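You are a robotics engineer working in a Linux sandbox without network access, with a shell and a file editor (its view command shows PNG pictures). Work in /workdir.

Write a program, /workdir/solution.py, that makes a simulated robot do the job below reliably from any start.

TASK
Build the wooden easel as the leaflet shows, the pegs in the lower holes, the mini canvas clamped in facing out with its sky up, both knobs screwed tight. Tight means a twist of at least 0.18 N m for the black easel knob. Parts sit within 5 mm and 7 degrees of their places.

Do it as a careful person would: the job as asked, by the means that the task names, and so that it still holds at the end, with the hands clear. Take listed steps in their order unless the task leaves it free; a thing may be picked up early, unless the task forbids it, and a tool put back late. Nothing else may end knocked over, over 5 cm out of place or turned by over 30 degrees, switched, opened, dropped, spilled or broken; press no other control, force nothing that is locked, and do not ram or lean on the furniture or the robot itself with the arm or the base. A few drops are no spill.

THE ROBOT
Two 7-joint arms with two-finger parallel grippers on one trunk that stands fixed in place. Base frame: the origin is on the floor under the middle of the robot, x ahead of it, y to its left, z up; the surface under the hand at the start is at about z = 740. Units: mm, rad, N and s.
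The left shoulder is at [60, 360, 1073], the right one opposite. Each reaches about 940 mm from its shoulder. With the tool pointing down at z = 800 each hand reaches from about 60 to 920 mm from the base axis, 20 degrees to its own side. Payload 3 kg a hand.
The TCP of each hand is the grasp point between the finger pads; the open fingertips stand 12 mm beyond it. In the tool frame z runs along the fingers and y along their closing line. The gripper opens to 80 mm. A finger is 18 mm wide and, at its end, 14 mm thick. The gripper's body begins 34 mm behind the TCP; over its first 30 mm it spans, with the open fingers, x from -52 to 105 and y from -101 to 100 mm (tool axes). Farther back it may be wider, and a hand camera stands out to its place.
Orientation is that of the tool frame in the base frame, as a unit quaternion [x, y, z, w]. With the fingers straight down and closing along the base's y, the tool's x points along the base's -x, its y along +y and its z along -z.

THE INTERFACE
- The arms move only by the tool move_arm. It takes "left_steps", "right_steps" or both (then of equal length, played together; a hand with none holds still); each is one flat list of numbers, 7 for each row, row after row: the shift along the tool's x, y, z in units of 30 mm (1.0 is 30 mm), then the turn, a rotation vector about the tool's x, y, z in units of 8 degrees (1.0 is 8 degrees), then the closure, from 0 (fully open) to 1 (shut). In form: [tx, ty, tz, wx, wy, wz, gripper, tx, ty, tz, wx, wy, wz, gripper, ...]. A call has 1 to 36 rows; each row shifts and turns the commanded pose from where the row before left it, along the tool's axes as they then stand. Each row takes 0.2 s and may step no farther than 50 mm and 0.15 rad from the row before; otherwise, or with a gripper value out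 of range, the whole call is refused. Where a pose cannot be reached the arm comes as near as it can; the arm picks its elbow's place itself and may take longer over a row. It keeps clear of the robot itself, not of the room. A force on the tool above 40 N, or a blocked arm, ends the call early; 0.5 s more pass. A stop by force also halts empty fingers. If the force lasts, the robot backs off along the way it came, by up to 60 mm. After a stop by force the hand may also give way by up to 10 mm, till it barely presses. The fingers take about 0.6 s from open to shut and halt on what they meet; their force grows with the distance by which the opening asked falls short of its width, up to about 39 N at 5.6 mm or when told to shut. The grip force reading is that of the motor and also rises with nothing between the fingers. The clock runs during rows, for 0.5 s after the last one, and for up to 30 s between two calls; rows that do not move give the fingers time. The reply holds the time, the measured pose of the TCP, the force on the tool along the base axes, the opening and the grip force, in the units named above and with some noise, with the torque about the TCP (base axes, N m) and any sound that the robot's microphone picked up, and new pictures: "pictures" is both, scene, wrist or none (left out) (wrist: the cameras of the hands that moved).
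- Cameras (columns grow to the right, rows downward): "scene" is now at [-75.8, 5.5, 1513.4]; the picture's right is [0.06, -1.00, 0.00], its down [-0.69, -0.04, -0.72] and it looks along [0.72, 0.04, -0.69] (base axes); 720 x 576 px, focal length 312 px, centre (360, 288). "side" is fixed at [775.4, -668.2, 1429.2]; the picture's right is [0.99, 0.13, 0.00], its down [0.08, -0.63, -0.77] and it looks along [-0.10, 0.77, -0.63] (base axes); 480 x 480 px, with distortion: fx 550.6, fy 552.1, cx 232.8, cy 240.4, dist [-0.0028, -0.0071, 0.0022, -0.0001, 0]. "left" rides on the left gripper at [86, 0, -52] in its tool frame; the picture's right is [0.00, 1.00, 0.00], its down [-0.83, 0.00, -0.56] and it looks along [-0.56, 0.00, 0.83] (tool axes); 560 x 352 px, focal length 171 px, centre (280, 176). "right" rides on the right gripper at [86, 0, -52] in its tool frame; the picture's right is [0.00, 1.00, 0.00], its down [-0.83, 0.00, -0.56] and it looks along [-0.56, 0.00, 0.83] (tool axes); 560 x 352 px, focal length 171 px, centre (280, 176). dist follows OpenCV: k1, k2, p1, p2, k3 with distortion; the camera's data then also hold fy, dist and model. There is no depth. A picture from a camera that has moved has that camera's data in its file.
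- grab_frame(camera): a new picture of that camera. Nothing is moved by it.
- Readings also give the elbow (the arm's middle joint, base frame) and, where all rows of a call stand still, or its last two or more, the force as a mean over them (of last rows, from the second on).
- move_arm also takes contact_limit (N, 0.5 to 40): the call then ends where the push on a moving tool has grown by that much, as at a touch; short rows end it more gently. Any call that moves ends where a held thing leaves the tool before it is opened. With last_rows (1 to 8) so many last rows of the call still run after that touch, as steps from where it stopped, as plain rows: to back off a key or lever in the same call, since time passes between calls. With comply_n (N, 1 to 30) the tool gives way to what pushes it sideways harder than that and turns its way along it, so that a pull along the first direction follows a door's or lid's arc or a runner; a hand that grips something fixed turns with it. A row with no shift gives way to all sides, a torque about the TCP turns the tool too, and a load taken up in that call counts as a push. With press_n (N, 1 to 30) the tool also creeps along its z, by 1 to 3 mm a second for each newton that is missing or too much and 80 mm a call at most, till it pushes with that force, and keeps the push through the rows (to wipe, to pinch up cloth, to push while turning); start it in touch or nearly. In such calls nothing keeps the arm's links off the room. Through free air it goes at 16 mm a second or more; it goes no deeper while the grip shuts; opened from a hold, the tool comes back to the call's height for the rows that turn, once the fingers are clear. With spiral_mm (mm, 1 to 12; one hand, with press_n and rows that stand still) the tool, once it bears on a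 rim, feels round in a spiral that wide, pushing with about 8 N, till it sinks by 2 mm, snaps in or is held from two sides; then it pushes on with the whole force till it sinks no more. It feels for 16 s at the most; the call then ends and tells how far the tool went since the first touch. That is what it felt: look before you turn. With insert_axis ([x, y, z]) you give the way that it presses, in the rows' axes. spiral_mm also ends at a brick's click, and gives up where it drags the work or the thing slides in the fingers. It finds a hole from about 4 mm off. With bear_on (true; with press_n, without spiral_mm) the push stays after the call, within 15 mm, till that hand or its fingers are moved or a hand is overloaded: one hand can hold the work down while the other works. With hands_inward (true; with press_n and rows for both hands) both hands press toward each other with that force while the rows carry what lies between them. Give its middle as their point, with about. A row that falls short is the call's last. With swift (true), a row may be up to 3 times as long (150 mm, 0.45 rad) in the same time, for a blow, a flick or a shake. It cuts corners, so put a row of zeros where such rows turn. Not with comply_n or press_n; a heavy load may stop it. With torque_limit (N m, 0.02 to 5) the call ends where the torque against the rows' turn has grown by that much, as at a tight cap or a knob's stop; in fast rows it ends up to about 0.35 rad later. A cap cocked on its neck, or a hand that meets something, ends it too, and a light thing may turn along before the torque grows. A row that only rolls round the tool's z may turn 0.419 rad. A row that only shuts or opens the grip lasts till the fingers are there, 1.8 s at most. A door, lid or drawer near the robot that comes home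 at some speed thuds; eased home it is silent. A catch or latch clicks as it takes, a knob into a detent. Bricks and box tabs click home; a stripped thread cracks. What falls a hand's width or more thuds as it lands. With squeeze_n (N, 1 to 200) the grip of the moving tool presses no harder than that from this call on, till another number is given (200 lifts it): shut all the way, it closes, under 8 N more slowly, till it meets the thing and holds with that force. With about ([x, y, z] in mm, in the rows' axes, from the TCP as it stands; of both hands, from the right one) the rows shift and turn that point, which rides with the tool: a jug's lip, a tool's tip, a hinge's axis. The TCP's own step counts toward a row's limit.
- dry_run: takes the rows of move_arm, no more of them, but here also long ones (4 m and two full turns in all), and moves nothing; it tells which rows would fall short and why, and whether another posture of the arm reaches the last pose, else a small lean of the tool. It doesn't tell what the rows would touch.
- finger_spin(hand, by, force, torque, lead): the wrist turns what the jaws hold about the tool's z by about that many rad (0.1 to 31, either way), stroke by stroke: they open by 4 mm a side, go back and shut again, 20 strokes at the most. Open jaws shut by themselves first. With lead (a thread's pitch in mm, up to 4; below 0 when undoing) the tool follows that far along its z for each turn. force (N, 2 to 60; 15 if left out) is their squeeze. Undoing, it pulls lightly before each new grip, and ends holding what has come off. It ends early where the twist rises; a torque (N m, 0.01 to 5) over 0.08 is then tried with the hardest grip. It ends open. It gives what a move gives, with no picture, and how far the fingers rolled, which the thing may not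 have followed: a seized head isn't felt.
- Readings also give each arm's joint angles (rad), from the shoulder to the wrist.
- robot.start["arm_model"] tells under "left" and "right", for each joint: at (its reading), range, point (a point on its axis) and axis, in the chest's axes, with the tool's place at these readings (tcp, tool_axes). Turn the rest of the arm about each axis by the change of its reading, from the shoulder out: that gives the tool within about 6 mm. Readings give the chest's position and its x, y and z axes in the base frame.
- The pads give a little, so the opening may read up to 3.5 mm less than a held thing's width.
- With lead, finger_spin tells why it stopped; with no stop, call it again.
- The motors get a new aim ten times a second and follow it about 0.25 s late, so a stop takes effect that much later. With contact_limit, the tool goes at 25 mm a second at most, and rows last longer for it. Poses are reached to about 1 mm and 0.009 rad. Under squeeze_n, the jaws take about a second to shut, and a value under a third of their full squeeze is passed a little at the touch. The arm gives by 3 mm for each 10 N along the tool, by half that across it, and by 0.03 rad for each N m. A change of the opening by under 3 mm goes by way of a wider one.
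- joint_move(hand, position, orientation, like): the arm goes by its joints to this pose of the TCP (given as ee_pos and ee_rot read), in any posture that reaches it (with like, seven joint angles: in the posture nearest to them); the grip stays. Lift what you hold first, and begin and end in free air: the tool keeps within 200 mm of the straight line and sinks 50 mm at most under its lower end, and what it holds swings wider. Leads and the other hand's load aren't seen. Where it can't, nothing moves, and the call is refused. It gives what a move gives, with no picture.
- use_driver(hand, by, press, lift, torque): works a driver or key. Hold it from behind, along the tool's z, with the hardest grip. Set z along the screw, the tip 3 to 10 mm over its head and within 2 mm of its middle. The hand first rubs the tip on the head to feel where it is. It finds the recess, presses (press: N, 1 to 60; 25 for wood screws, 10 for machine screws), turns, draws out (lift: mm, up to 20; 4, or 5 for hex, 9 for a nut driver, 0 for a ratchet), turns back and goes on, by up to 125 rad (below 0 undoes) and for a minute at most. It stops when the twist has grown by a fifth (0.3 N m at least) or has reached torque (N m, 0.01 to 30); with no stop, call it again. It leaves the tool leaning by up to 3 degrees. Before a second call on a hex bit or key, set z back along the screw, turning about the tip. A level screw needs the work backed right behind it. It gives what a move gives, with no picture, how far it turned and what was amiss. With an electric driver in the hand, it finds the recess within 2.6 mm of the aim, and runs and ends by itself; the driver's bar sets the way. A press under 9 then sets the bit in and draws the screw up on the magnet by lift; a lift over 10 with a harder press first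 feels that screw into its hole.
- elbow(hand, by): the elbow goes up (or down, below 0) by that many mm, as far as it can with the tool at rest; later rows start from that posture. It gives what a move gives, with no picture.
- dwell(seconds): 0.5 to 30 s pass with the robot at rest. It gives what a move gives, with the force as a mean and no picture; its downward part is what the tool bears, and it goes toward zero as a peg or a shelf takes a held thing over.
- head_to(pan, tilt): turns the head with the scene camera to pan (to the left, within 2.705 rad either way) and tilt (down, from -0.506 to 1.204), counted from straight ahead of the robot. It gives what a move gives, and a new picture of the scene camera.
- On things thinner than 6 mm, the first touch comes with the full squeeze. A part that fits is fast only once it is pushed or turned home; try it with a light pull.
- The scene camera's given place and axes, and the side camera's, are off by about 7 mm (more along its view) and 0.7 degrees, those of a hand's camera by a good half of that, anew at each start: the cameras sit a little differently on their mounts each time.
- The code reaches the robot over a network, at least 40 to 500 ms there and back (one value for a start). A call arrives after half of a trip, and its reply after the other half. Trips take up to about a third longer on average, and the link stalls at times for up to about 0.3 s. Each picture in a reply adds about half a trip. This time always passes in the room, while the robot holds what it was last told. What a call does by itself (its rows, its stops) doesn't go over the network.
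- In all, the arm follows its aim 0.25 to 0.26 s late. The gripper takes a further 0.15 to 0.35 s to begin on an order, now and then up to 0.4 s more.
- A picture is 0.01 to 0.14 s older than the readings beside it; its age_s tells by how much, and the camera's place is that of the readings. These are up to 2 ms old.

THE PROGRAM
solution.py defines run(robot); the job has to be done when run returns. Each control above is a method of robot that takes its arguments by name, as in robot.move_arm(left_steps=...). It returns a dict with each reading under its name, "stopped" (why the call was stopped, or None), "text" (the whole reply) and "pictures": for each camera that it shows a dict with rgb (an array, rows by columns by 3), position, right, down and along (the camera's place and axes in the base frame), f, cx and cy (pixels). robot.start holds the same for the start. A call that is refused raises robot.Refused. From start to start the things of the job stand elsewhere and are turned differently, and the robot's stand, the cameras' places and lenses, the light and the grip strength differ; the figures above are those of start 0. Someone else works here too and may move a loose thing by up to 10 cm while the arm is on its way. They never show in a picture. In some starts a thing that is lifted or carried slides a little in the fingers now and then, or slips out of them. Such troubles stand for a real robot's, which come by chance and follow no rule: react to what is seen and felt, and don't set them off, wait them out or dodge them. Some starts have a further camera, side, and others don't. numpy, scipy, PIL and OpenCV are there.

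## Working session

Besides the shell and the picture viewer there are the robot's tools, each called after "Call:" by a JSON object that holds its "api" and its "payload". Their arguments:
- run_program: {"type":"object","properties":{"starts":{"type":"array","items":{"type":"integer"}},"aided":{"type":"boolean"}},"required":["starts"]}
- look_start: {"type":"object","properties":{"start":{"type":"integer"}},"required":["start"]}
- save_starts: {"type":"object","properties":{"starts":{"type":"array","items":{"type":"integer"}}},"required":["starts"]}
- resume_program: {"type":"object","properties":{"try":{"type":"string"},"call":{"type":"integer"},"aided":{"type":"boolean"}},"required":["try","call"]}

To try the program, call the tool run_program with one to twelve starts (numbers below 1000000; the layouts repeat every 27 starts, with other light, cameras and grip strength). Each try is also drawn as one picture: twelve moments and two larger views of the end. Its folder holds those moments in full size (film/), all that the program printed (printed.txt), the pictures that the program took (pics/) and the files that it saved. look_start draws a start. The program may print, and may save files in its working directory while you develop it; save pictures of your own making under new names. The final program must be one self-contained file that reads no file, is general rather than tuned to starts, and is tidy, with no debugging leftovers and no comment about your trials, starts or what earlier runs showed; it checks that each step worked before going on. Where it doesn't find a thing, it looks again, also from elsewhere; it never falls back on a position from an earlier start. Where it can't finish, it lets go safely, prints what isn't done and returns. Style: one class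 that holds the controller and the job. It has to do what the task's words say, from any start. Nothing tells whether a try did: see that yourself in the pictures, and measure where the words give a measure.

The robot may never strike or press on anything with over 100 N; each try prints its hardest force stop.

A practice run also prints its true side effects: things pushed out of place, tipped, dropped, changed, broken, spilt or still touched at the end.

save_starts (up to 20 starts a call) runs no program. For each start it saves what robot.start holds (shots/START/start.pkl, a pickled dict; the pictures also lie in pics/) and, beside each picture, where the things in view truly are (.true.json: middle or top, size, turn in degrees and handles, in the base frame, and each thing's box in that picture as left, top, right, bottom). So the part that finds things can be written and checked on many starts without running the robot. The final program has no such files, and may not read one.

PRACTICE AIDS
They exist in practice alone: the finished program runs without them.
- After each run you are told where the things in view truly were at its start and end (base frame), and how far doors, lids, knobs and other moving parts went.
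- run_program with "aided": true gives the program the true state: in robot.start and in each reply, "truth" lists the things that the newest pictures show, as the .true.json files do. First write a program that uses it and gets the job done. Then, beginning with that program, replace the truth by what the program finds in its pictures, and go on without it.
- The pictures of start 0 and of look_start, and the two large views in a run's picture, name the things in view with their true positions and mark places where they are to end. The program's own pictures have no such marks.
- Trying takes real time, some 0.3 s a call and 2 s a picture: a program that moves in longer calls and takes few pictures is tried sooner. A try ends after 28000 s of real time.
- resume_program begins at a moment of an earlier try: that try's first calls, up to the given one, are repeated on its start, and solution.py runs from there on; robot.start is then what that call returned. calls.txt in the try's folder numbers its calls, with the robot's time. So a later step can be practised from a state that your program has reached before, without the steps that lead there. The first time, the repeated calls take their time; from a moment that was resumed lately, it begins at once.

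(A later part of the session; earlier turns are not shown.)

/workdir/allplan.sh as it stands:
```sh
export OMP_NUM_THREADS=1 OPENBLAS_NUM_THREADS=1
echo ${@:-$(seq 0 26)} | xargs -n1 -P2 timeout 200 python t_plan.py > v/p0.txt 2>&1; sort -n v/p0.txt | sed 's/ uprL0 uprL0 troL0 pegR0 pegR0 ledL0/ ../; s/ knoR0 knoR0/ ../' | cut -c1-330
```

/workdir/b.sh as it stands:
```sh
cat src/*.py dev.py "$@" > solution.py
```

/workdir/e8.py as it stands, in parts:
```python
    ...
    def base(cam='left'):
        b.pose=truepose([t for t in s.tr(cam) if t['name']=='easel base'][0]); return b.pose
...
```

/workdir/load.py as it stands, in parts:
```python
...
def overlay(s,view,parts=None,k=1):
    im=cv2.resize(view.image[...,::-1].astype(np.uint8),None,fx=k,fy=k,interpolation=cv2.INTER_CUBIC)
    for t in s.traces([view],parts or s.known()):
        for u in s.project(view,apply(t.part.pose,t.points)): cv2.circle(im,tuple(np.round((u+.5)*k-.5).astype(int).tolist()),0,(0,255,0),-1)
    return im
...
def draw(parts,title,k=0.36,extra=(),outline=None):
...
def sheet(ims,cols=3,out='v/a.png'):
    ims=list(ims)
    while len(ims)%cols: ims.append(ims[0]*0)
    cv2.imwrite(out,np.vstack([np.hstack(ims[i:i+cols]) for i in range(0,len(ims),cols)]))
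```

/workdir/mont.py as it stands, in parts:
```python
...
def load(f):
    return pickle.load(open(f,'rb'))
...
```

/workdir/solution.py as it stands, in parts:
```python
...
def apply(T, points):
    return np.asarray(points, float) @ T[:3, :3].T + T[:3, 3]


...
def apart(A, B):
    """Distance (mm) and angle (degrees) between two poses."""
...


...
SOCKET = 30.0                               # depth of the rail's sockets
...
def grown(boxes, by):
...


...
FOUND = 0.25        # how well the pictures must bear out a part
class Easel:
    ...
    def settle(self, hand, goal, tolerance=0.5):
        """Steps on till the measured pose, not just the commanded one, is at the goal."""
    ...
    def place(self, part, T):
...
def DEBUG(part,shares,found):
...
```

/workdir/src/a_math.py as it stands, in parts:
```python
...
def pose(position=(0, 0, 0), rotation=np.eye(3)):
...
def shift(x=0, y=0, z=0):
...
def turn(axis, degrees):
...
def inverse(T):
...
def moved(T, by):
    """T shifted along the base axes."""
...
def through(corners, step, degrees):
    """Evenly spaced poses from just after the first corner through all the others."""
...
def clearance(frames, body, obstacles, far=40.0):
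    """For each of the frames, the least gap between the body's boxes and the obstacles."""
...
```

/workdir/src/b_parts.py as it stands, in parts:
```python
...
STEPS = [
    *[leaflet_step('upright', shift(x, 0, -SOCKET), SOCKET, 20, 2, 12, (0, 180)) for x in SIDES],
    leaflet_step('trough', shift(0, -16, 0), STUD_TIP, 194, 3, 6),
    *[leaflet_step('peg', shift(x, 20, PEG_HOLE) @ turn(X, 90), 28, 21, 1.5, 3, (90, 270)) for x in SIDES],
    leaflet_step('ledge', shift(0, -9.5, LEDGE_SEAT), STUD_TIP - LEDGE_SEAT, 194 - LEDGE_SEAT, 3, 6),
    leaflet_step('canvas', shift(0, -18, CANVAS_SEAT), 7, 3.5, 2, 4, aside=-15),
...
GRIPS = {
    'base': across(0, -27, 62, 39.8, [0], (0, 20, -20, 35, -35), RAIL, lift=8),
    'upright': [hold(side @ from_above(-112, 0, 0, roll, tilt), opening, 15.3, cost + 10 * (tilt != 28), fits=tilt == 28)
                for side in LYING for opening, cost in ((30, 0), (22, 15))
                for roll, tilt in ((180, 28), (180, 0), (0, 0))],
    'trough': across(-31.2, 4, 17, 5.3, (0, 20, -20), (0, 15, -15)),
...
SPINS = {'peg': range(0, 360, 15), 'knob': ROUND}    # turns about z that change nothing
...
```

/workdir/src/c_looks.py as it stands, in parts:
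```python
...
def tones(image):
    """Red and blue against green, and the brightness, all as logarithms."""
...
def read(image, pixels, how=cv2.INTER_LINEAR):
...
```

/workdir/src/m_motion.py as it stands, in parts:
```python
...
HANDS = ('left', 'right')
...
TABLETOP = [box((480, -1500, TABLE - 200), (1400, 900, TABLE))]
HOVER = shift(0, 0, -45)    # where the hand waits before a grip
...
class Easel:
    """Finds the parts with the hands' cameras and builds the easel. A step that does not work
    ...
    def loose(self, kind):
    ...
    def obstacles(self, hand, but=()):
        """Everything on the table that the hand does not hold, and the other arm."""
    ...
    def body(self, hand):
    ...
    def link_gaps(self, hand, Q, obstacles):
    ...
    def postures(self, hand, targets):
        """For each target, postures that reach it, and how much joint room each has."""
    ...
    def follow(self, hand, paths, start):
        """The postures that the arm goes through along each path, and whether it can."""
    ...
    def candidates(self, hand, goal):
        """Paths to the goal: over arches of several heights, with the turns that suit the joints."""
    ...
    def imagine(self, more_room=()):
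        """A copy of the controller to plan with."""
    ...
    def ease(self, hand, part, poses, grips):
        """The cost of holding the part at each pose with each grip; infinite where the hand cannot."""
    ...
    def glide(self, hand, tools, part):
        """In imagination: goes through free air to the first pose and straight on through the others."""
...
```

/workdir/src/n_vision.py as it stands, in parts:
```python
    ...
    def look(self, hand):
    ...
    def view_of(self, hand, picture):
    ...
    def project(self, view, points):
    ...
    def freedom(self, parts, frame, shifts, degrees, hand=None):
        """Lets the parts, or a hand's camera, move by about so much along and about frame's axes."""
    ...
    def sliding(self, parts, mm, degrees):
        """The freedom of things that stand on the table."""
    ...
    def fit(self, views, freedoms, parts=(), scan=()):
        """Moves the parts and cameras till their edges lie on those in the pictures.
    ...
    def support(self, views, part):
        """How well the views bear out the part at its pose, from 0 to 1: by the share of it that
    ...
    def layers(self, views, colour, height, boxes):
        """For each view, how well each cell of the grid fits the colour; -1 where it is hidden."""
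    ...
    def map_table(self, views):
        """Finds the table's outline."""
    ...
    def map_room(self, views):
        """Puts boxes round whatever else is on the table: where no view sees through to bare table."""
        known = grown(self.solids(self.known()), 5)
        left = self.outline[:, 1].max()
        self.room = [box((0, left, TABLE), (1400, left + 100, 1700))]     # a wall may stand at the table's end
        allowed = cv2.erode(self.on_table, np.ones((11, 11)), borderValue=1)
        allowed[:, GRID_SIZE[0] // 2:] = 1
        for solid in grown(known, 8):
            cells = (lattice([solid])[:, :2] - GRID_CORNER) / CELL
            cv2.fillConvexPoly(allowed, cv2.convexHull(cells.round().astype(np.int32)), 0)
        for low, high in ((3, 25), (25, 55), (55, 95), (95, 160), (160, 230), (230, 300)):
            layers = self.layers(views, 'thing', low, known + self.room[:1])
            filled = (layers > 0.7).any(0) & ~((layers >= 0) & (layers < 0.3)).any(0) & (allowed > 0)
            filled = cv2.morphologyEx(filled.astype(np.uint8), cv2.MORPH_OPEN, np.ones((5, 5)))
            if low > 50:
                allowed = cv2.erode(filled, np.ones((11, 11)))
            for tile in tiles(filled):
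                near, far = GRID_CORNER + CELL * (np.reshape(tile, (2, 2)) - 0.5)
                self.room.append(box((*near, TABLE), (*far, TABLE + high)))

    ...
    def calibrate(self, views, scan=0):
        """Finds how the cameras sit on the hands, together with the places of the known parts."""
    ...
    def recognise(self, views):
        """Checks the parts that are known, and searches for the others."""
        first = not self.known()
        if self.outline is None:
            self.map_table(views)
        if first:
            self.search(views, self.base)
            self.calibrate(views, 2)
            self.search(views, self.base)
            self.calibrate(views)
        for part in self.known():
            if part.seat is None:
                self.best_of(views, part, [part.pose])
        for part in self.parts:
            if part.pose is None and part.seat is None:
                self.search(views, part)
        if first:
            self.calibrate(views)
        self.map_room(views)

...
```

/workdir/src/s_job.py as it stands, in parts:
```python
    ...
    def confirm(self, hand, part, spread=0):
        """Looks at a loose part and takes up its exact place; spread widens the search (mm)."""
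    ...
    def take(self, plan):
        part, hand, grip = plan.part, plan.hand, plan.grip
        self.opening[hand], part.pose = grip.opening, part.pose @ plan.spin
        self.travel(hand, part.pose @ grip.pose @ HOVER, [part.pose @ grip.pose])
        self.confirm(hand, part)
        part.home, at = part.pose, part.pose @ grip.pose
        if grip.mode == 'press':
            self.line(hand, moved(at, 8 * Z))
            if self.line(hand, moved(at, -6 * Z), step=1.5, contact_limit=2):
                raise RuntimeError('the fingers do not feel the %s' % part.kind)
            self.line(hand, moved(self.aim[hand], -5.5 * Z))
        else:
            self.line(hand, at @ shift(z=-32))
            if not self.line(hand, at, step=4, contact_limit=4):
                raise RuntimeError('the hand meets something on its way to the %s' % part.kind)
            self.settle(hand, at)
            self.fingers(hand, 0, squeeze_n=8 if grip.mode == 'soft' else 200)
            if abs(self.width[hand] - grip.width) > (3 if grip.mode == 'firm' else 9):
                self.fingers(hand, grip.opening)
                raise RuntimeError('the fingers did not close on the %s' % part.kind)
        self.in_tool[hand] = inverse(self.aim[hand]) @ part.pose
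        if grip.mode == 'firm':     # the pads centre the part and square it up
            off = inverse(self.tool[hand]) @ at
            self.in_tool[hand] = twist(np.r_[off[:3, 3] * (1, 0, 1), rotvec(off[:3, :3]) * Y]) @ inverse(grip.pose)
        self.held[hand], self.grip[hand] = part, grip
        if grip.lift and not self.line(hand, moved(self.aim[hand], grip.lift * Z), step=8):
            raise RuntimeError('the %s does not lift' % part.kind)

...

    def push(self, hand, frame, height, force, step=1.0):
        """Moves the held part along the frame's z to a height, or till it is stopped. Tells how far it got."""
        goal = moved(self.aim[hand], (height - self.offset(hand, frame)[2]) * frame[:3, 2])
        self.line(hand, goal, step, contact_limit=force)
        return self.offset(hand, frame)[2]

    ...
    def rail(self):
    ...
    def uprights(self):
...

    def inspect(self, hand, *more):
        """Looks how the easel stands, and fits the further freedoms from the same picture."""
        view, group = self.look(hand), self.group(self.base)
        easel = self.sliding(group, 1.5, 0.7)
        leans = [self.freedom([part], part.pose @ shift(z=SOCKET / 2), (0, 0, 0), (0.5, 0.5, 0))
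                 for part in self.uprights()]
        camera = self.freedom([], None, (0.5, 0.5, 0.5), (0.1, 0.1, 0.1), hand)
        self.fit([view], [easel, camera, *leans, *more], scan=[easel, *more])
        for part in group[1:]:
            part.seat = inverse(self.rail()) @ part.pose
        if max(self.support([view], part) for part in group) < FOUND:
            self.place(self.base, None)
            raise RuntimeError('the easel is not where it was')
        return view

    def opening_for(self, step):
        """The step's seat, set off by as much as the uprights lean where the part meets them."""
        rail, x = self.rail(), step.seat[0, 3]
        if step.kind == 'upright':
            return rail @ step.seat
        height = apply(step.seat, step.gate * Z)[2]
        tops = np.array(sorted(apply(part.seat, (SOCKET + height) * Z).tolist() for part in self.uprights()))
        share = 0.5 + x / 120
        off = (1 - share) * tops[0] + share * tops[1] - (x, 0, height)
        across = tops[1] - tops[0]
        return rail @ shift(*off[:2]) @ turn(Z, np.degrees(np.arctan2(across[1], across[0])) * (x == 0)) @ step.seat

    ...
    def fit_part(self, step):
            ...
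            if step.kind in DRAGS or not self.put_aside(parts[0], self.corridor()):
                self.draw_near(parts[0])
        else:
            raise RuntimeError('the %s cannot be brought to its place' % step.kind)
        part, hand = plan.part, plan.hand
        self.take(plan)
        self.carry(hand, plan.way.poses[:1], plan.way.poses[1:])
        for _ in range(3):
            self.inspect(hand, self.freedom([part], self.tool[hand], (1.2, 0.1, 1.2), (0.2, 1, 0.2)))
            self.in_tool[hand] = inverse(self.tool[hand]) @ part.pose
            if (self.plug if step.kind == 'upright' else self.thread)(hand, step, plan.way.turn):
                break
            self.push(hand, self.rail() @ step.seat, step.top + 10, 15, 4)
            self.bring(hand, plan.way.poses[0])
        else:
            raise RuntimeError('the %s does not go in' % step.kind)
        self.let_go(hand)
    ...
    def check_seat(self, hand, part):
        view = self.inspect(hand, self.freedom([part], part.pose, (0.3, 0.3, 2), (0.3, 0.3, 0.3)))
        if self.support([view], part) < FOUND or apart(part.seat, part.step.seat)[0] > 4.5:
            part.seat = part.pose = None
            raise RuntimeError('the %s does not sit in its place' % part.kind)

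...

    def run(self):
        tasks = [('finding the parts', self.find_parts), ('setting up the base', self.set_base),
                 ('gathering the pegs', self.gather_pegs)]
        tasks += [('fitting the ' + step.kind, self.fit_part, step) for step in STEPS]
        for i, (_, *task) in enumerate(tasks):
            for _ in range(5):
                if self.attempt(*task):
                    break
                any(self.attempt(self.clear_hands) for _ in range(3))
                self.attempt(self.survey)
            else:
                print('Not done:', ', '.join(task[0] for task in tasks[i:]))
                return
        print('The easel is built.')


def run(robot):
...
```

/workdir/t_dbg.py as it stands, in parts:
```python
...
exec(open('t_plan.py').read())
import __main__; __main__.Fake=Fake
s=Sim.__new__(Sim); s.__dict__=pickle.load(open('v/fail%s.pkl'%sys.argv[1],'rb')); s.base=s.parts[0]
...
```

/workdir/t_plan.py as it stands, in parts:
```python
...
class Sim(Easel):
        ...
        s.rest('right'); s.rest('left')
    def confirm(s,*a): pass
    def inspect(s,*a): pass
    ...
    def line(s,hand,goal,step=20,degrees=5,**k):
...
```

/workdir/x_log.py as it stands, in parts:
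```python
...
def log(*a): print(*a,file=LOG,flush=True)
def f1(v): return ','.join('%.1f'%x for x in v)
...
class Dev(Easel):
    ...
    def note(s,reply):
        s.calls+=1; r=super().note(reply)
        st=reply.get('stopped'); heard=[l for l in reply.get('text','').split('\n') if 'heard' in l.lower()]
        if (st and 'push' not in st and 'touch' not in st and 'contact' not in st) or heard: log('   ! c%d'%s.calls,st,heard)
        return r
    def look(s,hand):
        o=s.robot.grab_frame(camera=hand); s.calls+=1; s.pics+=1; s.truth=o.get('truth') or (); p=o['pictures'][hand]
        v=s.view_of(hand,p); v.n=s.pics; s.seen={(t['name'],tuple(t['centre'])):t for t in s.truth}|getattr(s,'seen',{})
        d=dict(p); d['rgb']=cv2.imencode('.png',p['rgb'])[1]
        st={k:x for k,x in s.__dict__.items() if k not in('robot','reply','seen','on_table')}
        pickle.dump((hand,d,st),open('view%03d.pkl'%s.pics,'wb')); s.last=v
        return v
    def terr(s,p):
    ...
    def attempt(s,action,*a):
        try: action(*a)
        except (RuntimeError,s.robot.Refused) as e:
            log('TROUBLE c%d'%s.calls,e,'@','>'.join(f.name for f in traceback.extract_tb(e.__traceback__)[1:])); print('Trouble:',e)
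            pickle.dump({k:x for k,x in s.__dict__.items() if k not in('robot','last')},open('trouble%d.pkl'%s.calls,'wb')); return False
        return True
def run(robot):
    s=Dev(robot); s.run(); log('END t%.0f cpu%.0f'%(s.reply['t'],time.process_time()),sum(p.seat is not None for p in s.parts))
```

```bash
cd /workdir; cat > t_view.py <<'E'
exec(open('load.py').read())
def load_view(run,n):
    hand,d,st=pickle.load(open(glob.glob('runs/%03d_*/view%03d.pkl'%(run,n))[0] if isinstance(run,int) else '%s/view%03d.pkl'%(run,n),'rb'))
    d=dict(d); d['rgb']=cv2.imdecode(d['rgb'],-1)
    s=Easel.__new__(Easel); s.__dict__=st; s.base=s.parts[0]
    return s,s.view_of(hand,d),hand
if __name__=='__main__':
    ims=[]
    for a in sys.argv[2:]:
        s,v,h=load_view(int(sys.argv[1]) if sys.argv[1].isdigit() else sys.argv[1],int(a)); im=overlay(s,v,k=1.5); cv2.putText(im,a,(4,14),0,0.5,(0,0,255)); ims.append(im)
    sheet(ims,2 if len(ims)>1 else 1)
E
export OMP_NUM_THREADS=1 OPENBLAS_NUM_THREADS=1; python t_view.py 28 19 35 62 76
```

```text
(no output)
```

View /workdir/v/a.png

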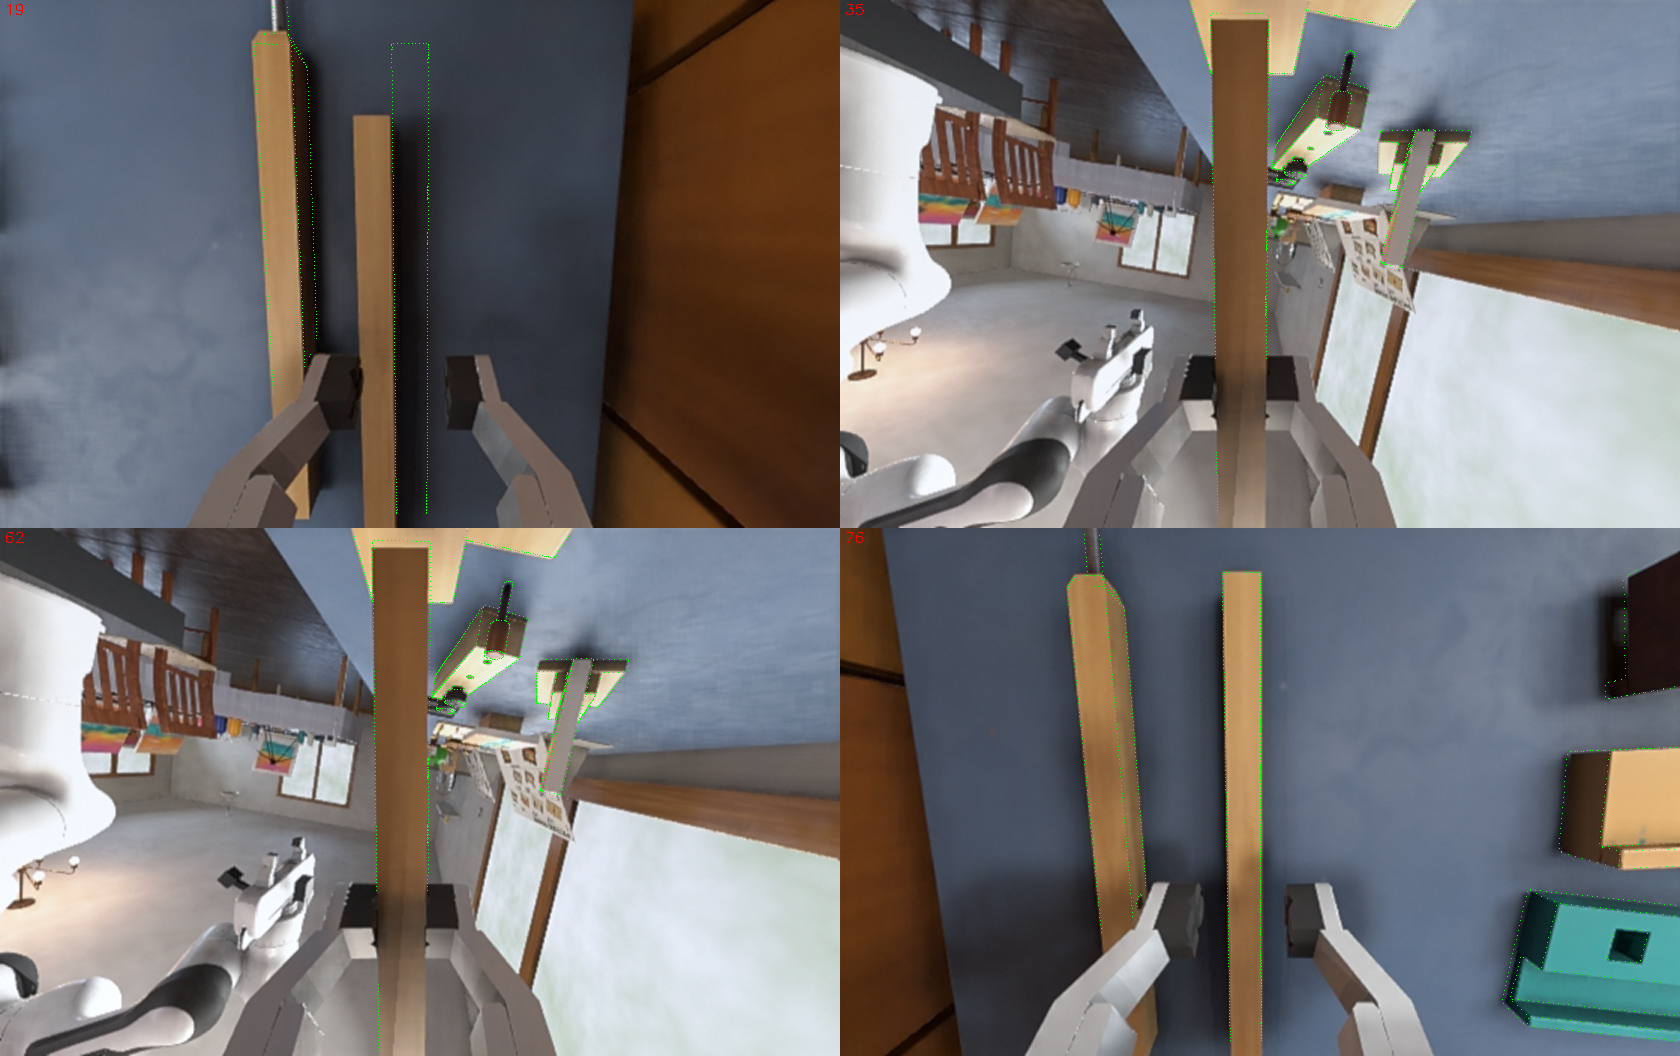

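```bash
cd /workdir; export OMP_NUM_THREADS=1 OPENBLAS_NUM_THREADS=1; cat > t_st.py <<'E'
exec(open('load.py').read())
def load_state(path):
    s=Easel.__new__(Easel); s.__dict__=pickle.load(open(glob.glob(path)[0],'rb')); s.base=s.parts[0]; return s
def why(s,h,p,g,poses,spin=0):
    t=s.imagine(); t.opening[h]=t.width[h]=g.opening; at=p.pose@turn(Z,spin)@g.pose
    ok=t.glide(h,[at@HOVER,at,moved(at,g.lift*Z)],p); print('take',ok,t.joints[h],s.ease(h,p,[p.pose@turn(Z,spin),poses[-1]],[g]).ravel())
    if not ok: return
    t.held[h],t.in_tool[h],t.width[h]=p,inverse(g.pose),g.width; T=[P@g.pose for P in poses]; Q,r=t.postures(h,T[:1]); print(' ends',Q[0][r[0]>0].round(1).tolist()[:4],r.max())
    paths=list(t.candidates(h,T[0])); poses,track,poss=t.follow(h,paths,t.joints[h]); 
    _,on,go=t.follow(h,[through(T,30,7)]*len(paths),track[:,-1]); print(' ',poss*1+go*poss)
    print(' ',[(int(k),int(clearance(poses[k],t.body(h),t.obstacles(h)).min()),int(clearance(poses[k],t.body(h),TABLETOP).min()),int(t.link_gaps(h,np.r_[track[k],on[k]],t.obstacles(h)).min())) for k in np.nonzero(poss&go)[0][:9]])
def why_step(s,i):
    step=STEPS[i]; seat=s.rail()@step.seat; grips=[g for g in GRIPS[step.kind] if g.fits]
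    for p in s.loose(step.kind):
        print(p.kind,p.pose[:3,3])
        for h in HANDS:
            a=s.ease(h,p,p.pose@[turn(Z,a) for a in SPINS.get(p.kind,[0])],grips); b=s.ease(h,p,[seat@turn(Z,a) for a in step.turns],grips)
            print(h,'take',a.min(0),'place',b.min(0))
            for k in np.argsort(a.min(0)+b.min(0))[:2]:
                if np.isfinite(a.min(0)+b.min(0))[k]:
                    an=step.turns[b[:,k].argmin()]; why(s,h,p,grips[k],[seat@shift(0,step.aside,step.top+16)@turn(Z,an),seat@turn(Z,an)],list(SPINS.get(p.kind,[0]))[a[:,k].argmin()])
def show(*ss): sheet([draw(s.parts,'',0.6,s.room,s.outline) for s in ss],1)
E
python - <<'E'
exec(open('t_st.py').read())
s=load_state('runs/028*/trouble178.pkl'); why_step(s,0); show(s); print(s.outline)
E
```

```text
upright [540.8 620.6 748. ]
left take [inf inf inf inf inf inf inf inf] place [20.7 20.7  0.   0.  20.7 20.7  0.   0. ]
right take [inf inf inf inf inf inf inf inf] place [0. 0. 0. 0. 0. 0. 0. 0.]
upright [774.9 559.6 748. ]
left take [inf inf inf inf inf inf inf inf] place [20.7 20.7  0.   0.  20.7 20.7  0.   0. ]
right take [inf inf inf inf inf inf inf inf] place [0. 0. 0. 0. 0. 0. 0. 0.]
[[1098.  738.]
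 [ 640.  742.]
 [ 508.  720.]
 [ 500.   62.]
 [ 516. -700.]
 [ 928. -700.]
 [1098. -632.]]
```

View /workdir/v/a.png

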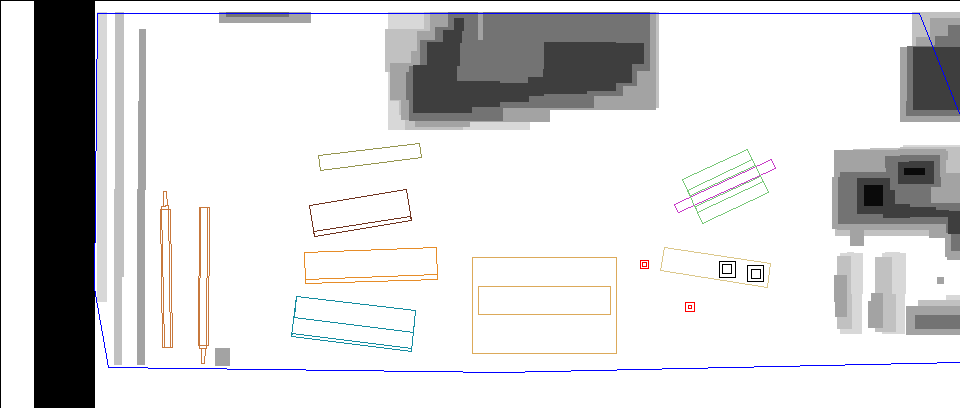

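```bash
cd /workdir; export OMP_NUM_THREADS=1 OPENBLAS_NUM_THREADS=1; python - <<'E'
__name__='x'
exec(open('t_view.py').read())
ims=[]
for n in (37,41,42):
    s,v,h=load_view(28,n); ims.append(v.image[...,::-1].astype(np.uint8)); ims.append(cv2.cvtColor((255*v.colours['thing']).astype(np.uint8),cv2.COLOR_GRAY2BGR))
    tone=tones(v.image)-s.table_tone[h]
    print(s.table_tone[h]); 
    for y in (500,580,650,670,690,710,730): print(y,np.round(read(tone,s.project(v,np.array([[700.,y,740]])))[0]*100),end='')
    print()
sheet(ims,2)
E
```

```text
[-0.1  0.2  4.7]
500 [-2.  2.  5.]580 [ 29. -36.   8.]650 [ 15. -11. -27.]670 [  1.   1. -17.]690 [  1.   2. -19.]710 [  0.   2. -19.]730 [ 39. -27. -69.]
[-0.1  0.2  4.7]
500 [  6.  -4. -36.]580 [ 10. -15.  63.]650 [ 25. -22. -21.]670 [  2.   0. -25.]690 [  0.   2. -28.]710 [ -0.   0. -25.]730 [ 29. -18. -64.]
[-0.1  0.2  4.7]
500 [  1.  -1. -32.]580 [  5.  -1. -90.]650 [  4.  -0. -50.]670 [  1.   1. -38.]690 [  1.   2. -44.]710 [  1.   2. -44.]730 [  0.   1. -44.]
```

View /workdir/v/a.png

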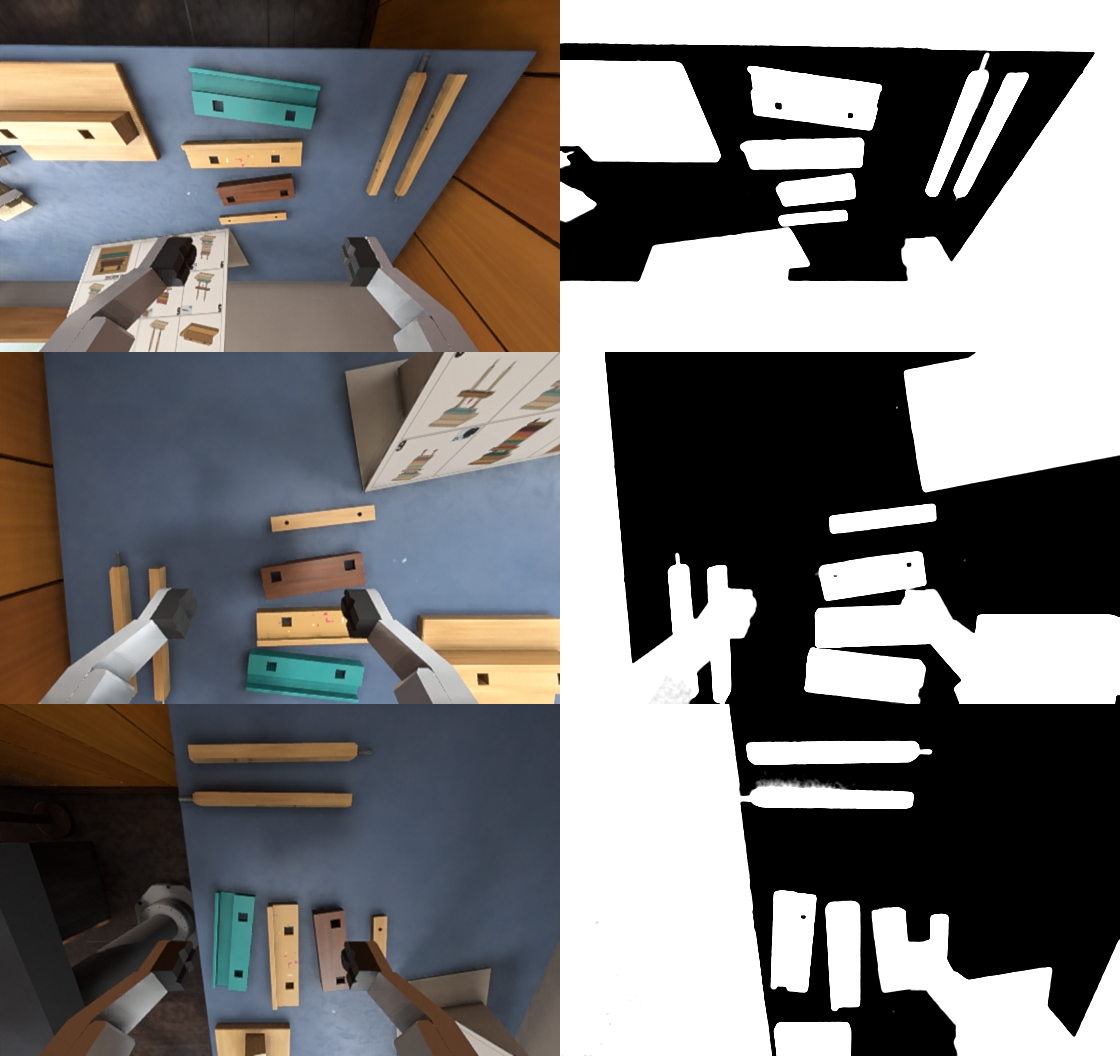

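```bash
cd /workdir; tail -3 runs/028_start64/calls.txt | cut -c1-200; head -3 runs/028_start64/calls.txt | cut -c1-200; ls -la --time-style=full-iso runs/028_start64/{view001.pkl,view012.pkl,view013.pkl,view076.pkl,log.txt,film.png}; du -sh runs; df -h /workdir | tail -1
python - <<'E'
import re
p='src/n_vision.py'; s=open(p).read()
s=s.replace("""            layers = self.layers(views, 'thing', low, known + self.room[:1])
""","""            layers = self.layers(views, 'thing', low, known + grown(self.room[:1], 20))
""")
s=s.replace("""            if low > 50:
                allowed = cv2.erode(filled, np.ones((11, 11)))
""","""            allowed &= cv2.erode(filled, np.ones((11, 11))) if low > 50 else cv2.dilate(filled, np.ones((31, 31)))
""")
s=s.replace("""        if first:
            self.calibrate(views)
        self.map_room(views)""","""        if first:
            self.calibrate(views)
            self.map_table(views)
        self.map_room(views)""")
open(p,'w').write(s)
p='src/s_job.py'; s=open(p).read()
a=s.index("    def inspect(self"); b=s.index("    def opening_for")
s=s[:a]+'''    def inspect(self, *more):
        """Looks with both hands how the easel stands, and fits further freedoms from the same pictures.

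        Tells how well the pictures bear out the parts that these freedoms move."""
        views, group = [self.look(hand) for hand in HANDS], self.group(self.base)
        easel = self.sliding(group, 1.5, 0.7)
        leans = [self.freedom([part], part.pose @ shift(z=SOCKET / 2), (0, 0, 0), (0.5, 0.5, 0))
                 for part in self.uprights()]
        cameras = [self.freedom([], None, (0.5, 0.5, 0.5), (0.1, 0.1, 0.1), hand) for hand in HANDS]
        mounting = dict(self.mounting)
        self.fit(views, [easel, *cameras, *leans, *more], scan=[easel, *more])
        self.merits = merits = [self.support(views, part) for part in (self.base, *(f.parts[0] for f in more))]
        self.mounting = mounting
        for part in group[1:]:
            part.seat = inverse(self.rail()) @ part.pose
        if merits[0] < FOUND:
            self.place(self.base, None)
            raise RuntimeError('the easel is not where it was')
        return min(merits)

'''+s[b:]
s=s.replace("self.inspect(hand, self.freedom([part], self.tool[hand]","self.inspect(self.freedom([part], self.tool[hand]")
s=s.replace("""        view = self.inspect(hand, self.freedom([part], part.pose, (0.3, 0.3, 2), (0.3, 0.3, 0.3)))
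        if self.support([view], part) < FOUND or""","""        merit = self.inspect(self.freedom([part], part.pose, (0.3, 0.3, 2), (0.3, 0.3, 0.3)))
        if merit < FOUND or""")
s=s.replace("""            if not self.line(hand, at, step=4, contact_limit=4):
                raise RuntimeError('the hand meets something on its way to the %s' % part.kind)
            self.settle(hand, at)
""","""            if not self.line(hand, at, step=4, contact_limit=4):
                if apart(self.tool[hand], at)[0] > 3.5:
                    raise RuntimeError('the hand meets something on its way to the %s' % part.kind)
                self.line(hand, moved(self.aim[hand], 0.8 * Z))
            else:
                self.settle(hand, at)
""")
s=s.replace("""    def run(self):
        tasks =""","""    def run(self, first=0):
        tasks =""").replace("""        for i, (_, *task) in enumerate(tasks):
""","""        for i, (_, *task) in enumerate(tasks):
            if i < first: continue
            self.TASK(i)
""")
open(p,'w').write(s)
p='x_log.py'; s=open(p).read()
a=s.index("    def inspect("); b=s.index("    def push(")
s=s[:a]+'''    def inspect(s,*more):
        b=s.base.pose; ps=[p for f in more for p in f.parts]; was=[p.pose for p in ps]
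        try: return super().inspect(*more)
        finally:
            if s.base.pose is not None: log('  inspect v%d m%s base d%s %s'%(s.pics,f1(10*np.array(s.merits)),f1(apart(b,s.base.pose)),s.terr(s.base)),*['%s d%s %s'%(p.kind,f1((inverse(w)@p.pose)[:3,3]),s.terr(p)) for p,w in zip(ps,was)],'lean',*[f1(apply(u.seat,(0,0,236))[:2]-u.step.seat[:2,3]) for u in s.uprights()])
            else: log('  inspect v%d m%s'%(s.pics,f1(10*np.array(s.merits))))
    def state(s): return {k:x for k,x in s.__dict__.items() if k not in('robot','last','seen','truth')}
    def TASK(s,i): s.task=i; pickle.dump(s.state(),open('task%d.pkl'%i,'wb'))
'''+s[b:]
s=s.replace("s.truth=o.get('truth') or (); p=o","s.truth=o.get('truth') or (); s.recent={t['name']+str(np.round(np.array(t['centre'])/9)):t for t in s.truth}|(s.recent if getattr(s,'at',0)==s.calls-1 else {}); s.at=s.calls; s.truth=list(s.recent.values()); p=o")
s=s.replace("""(st and 'push' not in st and 'touch' not in st and 'contact' not in st)""","(st and 'as much as was asked' not in st)")
s=s.replace("pickle.dump({k:x for k,x in s.__dict__.items() if k not in('robot','last')},open('trouble","pickle.dump(s.state(),open('trouble")
s=s.replace("""    s=Dev(robot); s.run(); log(""","""    if 'STATE' in globals():
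        import base64,zlib
        s=Dev.__new__(Dev); s.__dict__=pickle.loads(zlib.decompress(base64.b64decode(STATE))); s.robot=robot; s.seen={}
        for p in s.parts:
            if p.seat is not None: p.step=min((q for q in STEPS if q.kind==p.kind),key=lambda q:apart(q.seat,p.step.seat)[0])
        s.run(s.task)
    else: s=Dev(robot); s.run()
    log(""")
open(p,'w').write(s)
p='t_plan.py'; s=open(p).read()
s=s.replace("    def confirm(s,*a): pass","    def TASK(s,i): pass\n    def confirm(s,*a): pass")
open(p,'w').write(s)
E
cat > res.py <<'E'
import sys,glob,pickle,zlib,base64,os
d=glob.glob('runs/%03d_*'%int(sys.argv[1])+(sys.argv[3] if len(sys.argv)>3 else ''))[0]; raw=open(d+'/task%s.pkl'%sys.argv[2],'rb').read()
os.system('sh b.sh x_log.py'); open('solution.py','a').write('STATE=%r\n'%base64.b64encode(zlib.compress(raw)))
print(os.path.basename(d),'call',pickle.loads(raw)['calls']-1)
E
sh b.sh x_log.py
```

```text
285 608.0 s grab_frame
286 612.4 s move_arm
287 613.7 s joint_move
1 2.6 s move_arm
2 4.8 s move_arm
3 4.8 s grab_frame
-rw-r--r-- 1 agent agent 1494587 1970-01-01 00:00:00.000000000 +0000 runs/028_start64/film.png
-rw-r--r-- 1 agent agent    5695 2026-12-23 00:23:57.072163336 +0000 runs/028_start64/log.txt
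-rw-r--r-- 1 agent agent  248595 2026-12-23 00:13:32.206258969 +0000 runs/028_start64/view001.pkl
-rw-r--r-- 1 agent agent 8171481 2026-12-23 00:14:12.680189580 +0000 runs/028_start64/view012.pkl
-rw-r--r-- 1 agent agent 8203746 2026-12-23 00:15:11.416186943 +0000 runs/028_start64/view013.pkl
-rw-r--r-- 1 agent agent 8173412 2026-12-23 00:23:05.736165641 +0000 runs/028_start64/view076.pkl
1.2G	runs
/dev/vda        252G  2.9G   79G   4% /
```

Call:
{"api": "run_program", "payload": {"starts": [64], "aided": true}}

```text
start 64: the program ran to its end; ended at 598 s after 295 calls; force stops 1, the hardest at 49 N; side effects: none; picture: runs/029_start64/film.png
truly, at the start (base frame, mm): easel base middle [783.0, 8.0, 770.0], turned 102.0 degrees; easel upright middle [556.0, 34.0, 748.0], turned 86.0 degrees; ledge peg middle [680.0, -175.0, 764.0], turned 125.0 degrees; easel upright middle [627.0, -35.0, 748.0], turned 87.0 degrees; ledge peg middle [608.0, -251.0, 764.0], turned -133.0 degrees; brush trough middle [580.0, 310.0, 747.0], turned -97.0 degrees; canvas ledge middle [677.0, 282.0, 751.0], turned -88.0 degrees; dark canvas clamp middle [765.0, 300.0, 751.0], turned -81.0 degrees; crown rail middle [858.0, 284.0, 746.0], turned -83.0 degrees; mini canvas middle [810.0, -310.0, 815.0], turned -65.0 degrees; black easel knob middle [672.0, -313.0, 782.0], turned -99.0 degrees; black easel knob middle [664.0, -361.0, 782.0], turned -99.0 degrees; fittings block middle [675.0, -294.0, 760.0], turned -99.0 degrees; slotted canvas block middle [810.0, -310.0, 757.0], turned -65.0 degrees
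truly, at the end (base frame, mm): easel base middle [608.0, -15.0, 770.0], turned -90.0 degrees; easel upright middle [747.0, 136.0, 769.0], turned 151.0 degrees; ledge peg middle [680.0, -175.0, 764.0], turned 125.0 degrees; easel upright middle [638.0, -75.0, 895.0], turned -90.0 degrees; ledge peg middle [608.0, -251.0, 764.0], turned -133.0 degrees; brush trough middle [580.0, 310.0, 747.0], turned -97.0 degrees; canvas ledge middle [677.0, 282.0, 751.0], turned -88.0 degrees; dark canvas clamp middle [765.0, 300.0, 751.0], turned -81.0 degrees; crown rail middle [858.0, 284.0, 746.0], turned -83.0 degrees; mini canvas middle [810.0, -310.0, 815.0], turned -65.0 degrees; black easel knob middle [672.0, -313.0, 782.0], turned -99.0 degrees; black easel knob middle [664.0, -361.0, 782.0], turned -99.0 degrees; black canvas cradle middle [632.0, -517.0, 748.0], turned -90.0 degrees; black canvas cradle middle [632.0, -587.0, 748.0], turned -90.0 degrees; fittings block middle [675.0, -294.0, 760.0], turned -99.0 degrees
Trouble: the base does not reach the table
Trouble: the base slipped out of the fingers
Trouble: the upright does not sit in its place
Trouble: the upright is not to be seen
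Trouble: the upright is not to be seen
Trouble: the upright is not to be seen
Trouble: the upright is not to be seen
Not done: fitting the upright, fitting the trough, fitting the peg, fitting the peg, fitting the ledge, fitting the canvas, fitting the clamp, fitting the crown, fitting the knob, fitting the knob
```

```bash
cd /workdir; cut -c1-230 runs/029_start64/log.txt | head -70;  ls -la --time-style=full-iso runs/029_start64/{view001.pkl,view012.pkl,view013.pkl,log.txt}
```

```text
survey c28 t50 cpu32 views12 room153 5.0,-0.7,9.1|0.2,0.4,-0.2 -1.0,-0.7,0.4|-0.0,0.1,0.5
   bas 0.72 0.1,-0.2/0.3 tro 0.92 0.2,-0.1/0.1 led 0.86 0.3,-0.1/0.1 cla 0.93 0.1,-0.4/0.2 can 0.75 0.1,1.2/0.0 sta 0.86 0.0,1.0/0.1 kno 0.63 0.0,1.2 kno 0.61 -0.6,0.5 blo 0.94 -0.6,1.2/0.2 upr 0.78 -0.3,0.6/0.2 upr 0.77 0.4,0.6/0
TAKE c28 t50 upright left firm0 >660,599,-180
  confirm v13 upright m0.90 moved 1.9,0.0 e-0.2,-1.3,0.0 y-0.2 t90/90
  held w15.7 f21 -0.6,0.0,0.2|0.0,0.2,-0.0
    push -0.3,1.0,8.9>-6: 0.6,-0.2,0.7 F-0.6,0.0,0.3
  confirm v14 upright m0.94 moved 1.9,0.3 e-0.1,-0.2,0.0 y-0.3 t90/90
TAKE c49 t116 upright left firm0 >660,540,180
  confirm v15 upright m0.60 moved 4.3,0.4 e2.0,36.6,0.0 y-12.0 t90/90
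  held w15.5 f21 0.3,0.0,-0.8|0.0,0.2,0.0
    push -0.2,0.1,8.7>-6: 1.0,-0.7,0.5 F-0.5,-0.7,0.7
  confirm v16 upright m0.28 moved 0.7,0.1 e0.8,-58.6,0.0 y0.1 t90/90
TAKE c69 t154 base right firm0 >610,-10,-89
  confirm v17 base m0.88 moved 1.6,0.1 e-0.2,1.3,-0.1 y-0.4 t0/0
  held w40.1 f20 0.0,0.0,-0.7|-0.0,0.0,-0.0
   ! c85 stopped in row 1 (right hand): the force on the tool passed its limit at 49 N (the readings are from after the stop); the commanded pose is now the measured one []
    push 0.1,-0.4,13.4>-6: 0.0,0.2,14.1 F-1.0,1.1,-3.5
TROUBLE c86 the base does not reach the table @ set_base>relocate>set_down
   ! c87 stopped in row 4 (right hand): the held thing left the tool; the commanded pose is now the measured one []
TROUBLE c87 the base slipped out of the fingers @ clear_hands>carry>travel>drive
survey c116 t241 cpu4 views12 room155 5.0,-0.7,9.1|0.2,0.4,-0.2 -1.0,-0.7,0.4|-0.0,0.1,0.5
   bas 0.70 0.4,-0.1/0.2 tro 0.91 0.1,-0.3/0.1 led 0.84 0.1,-0.2/0.1 cla 0.92 0.1,-0.4/0.2 can 0.72 -0.5,1.4/0.1 sta 0.85 0.0,1.0/0.0 kno 0.61 -0.2,1.3 kno 0.61 -0.6,0.4 blo 0.89 -0.5,1.3/0.1 upr 0.83 -0.0,0.5/0.2 upr 0.29 3.8,-57
TAKE c116 t241 upright left firm0 
  confirm v30 upright m0.93 moved 0.6,0.1 e-0.5,-0.1,0.0 y-0.2 t90/90
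  held w15.7 f21 -0.1,0.0,-0.4|0.0,0.1,-0.0
  inspect v32 m7.3,8.0 base d0.3,0.1 e0.7,-0.0,-0.1 y-0.3 t0/0 upright d-1.2,0.1,0.1 e0.1,0.4,0.5 y0.0 t10/10 lean
    plug True -0.6,1.4,0.3
  inspect v34 m7.9,8.4 base d0.4,0.2 e0.6,-0.4,-0.1 y-0.1 t0/0 upright d0.3,0.3,0.1 e0.2,-0.1,-0.1 y0.2 t10/10 lean -0.7,0.5
TAKE c140 t288 upright left firm0 
  confirm v35 upright m0.30 moved 1.0,0.1 e-87.3,-0.7,0.0 y-0.1 t90/90
  held w15.4 f21 0.3,0.0,-0.1|-0.0,0.2,-0.0
  inspect v37 m8.6,1.9 base d0.3,0.1 e0.7,-0.2,-0.1 y-0.2 t0/0 upright d1.9,0.3,0.1 e-15.5,4.0,-85.9 y-0.3 t10/10 lean -0.3,-0.0
    plug True -0.3,-1.4,-5.1
  inspect v39 m7.4,2.2 base d0.2,0.0 e0.7,-0.4,-0.1 y-0.2 t0/0 upright d0.2,-0.4,-0.6 e-15.9,-44.8,-21.3 y-14.2 t9/29 lean -0.0,-0.1 0.6,-3.5
TROUBLE c163 the upright does not sit in its place @ fit_part>check_seat
survey c193 t377 cpu6 views12 room134 5.0,-0.7,9.1|0.2,0.4,-0.2 -1.0,-0.7,0.4|-0.0,0.1,0.5
   bas 0.74 0.5,-0.0/0.1 tro 0.92 0.1,-0.1/0.1 led 0.87 0.2,-0.2/0.1 cla 0.79 0.1,-0.4/0.2 can 0.73 -0.2,1.6/0.1 sta 0.81 0.1,1.1/0.0 kno 0.70 0.0,1.2 kno 0.67 -0.5,0.5 blo 0.94 -0.4,1.3/0.1 upr 0.00 NONE cro 0.94 0.4,-0.4/0.1 peg
TROUBLE c193 the upright is not to be seen @ fit_part
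survey c218 t430 cpu5 views11 room141 5.0,-0.7,9.1|0.2,0.4,-0.2 -1.0,-0.7,0.4|-0.0,0.1,0.5
   bas 0.69 0.6,-0.0/0.1 tro 0.92 0.2,-0.6/0.2 led 0.86 0.1,-0.4/0.1 cla 0.79 0.1,-0.6/0.2 can 0.67 -0.3,1.2/0.0 sta 0.84 -0.2,1.2/0.0 kno 0.63 -0.1,1.4 kno 0.64 -0.7,0.6 blo 0.91 -0.5,1.3/0.1 upr 0.00 NONE cro 0.93 0.3,-0.7/0.1 p
TROUBLE c218 the upright is not to be seen @ fit_part
survey c244 t485 cpu7 views11 room126 5.0,-0.7,9.1|0.2,0.4,-0.2 -1.0,-0.7,0.4|-0.0,0.1,0.5
   bas 0.70 0.7,0.0/0.1 tro 0.90 0.2,-0.1/0.1 led 0.79 0.2,-0.2/0.1 cla 0.82 0.2,-0.4/0.2 can 0.70 -0.2,1.1/0.0 sta 0.85 0.1,0.6/0.0 kno 0.61 0.0,1.2 kno 0.63 -0.6,0.5 blo 0.92 -0.6,1.3/0.1 upr 0.00 NONE cro 0.88 0.5,-0.5/0.1 peg 
TROUBLE c244 the upright is not to be seen @ fit_part
survey c271 t541 cpu5 views12 room116 5.0,-0.7,9.1|0.2,0.4,-0.2 -1.0,-0.7,0.4|-0.0,0.1,0.5
   bas 0.71 0.6,0.2/0.1 tro 0.94 0.1,-0.1/0.1 led 0.86 0.1,-0.1/0.0 cla 0.77 0.1,-0.4/0.2 can 0.73 0.1,1.5/0.0 sta 0.84 0.2,1.1/0.1 kno 0.70 0.0,1.4 kno 0.69 -0.7,0.7 blo 0.91 -0.4,1.4/0.2 upr 0.00 NONE cro 0.90 0.4,-0.4/0.1 peg 0
TROUBLE c271 the upright is not to be seen @ fit_part
survey c296 t598 cpu5 views11 room152 5.0,-0.7,9.1|0.2,0.4,-0.2 -1.0,-0.7,0.4|-0.0,0.1,0.5
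   bas 0.69 0.6,0.0/0.1 tro 0.92 0.1,-0.3/0.1 led 0.85 0.2,-0.3/0.1 cla 0.81 0.1,-0.5/0.1 can 0.71 -0.3,1.6/0.1 sta 0.86 -0.1,1.3/0.0 kno 0.63 -0.1,1.5 kno 0.61 -1.0,0.8 blo 0.90 -0.5,1.4/0.1 upr 0.00 NONE cro 0.94 0.5,-0.7/0.1 pe
END t598 cpu98 1
-rw-r--r-- 1 agent agent    4918 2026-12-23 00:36:58.796128230 +0000 runs/029_start64/log.txt
-rw-r--r-- 1 agent agent  249185 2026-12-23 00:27:41.762347480 +0000 runs/029_start64/view001.pkl
-rw-r--r-- 1 agent agent 8172190 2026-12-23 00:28:13.664151813 +0000 runs/029_start64/view012.pkl
-rw-r--r-- 1 agent agent 8202134 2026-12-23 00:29:13.136149142 +0000 runs/029_start64/view013.pkl
```

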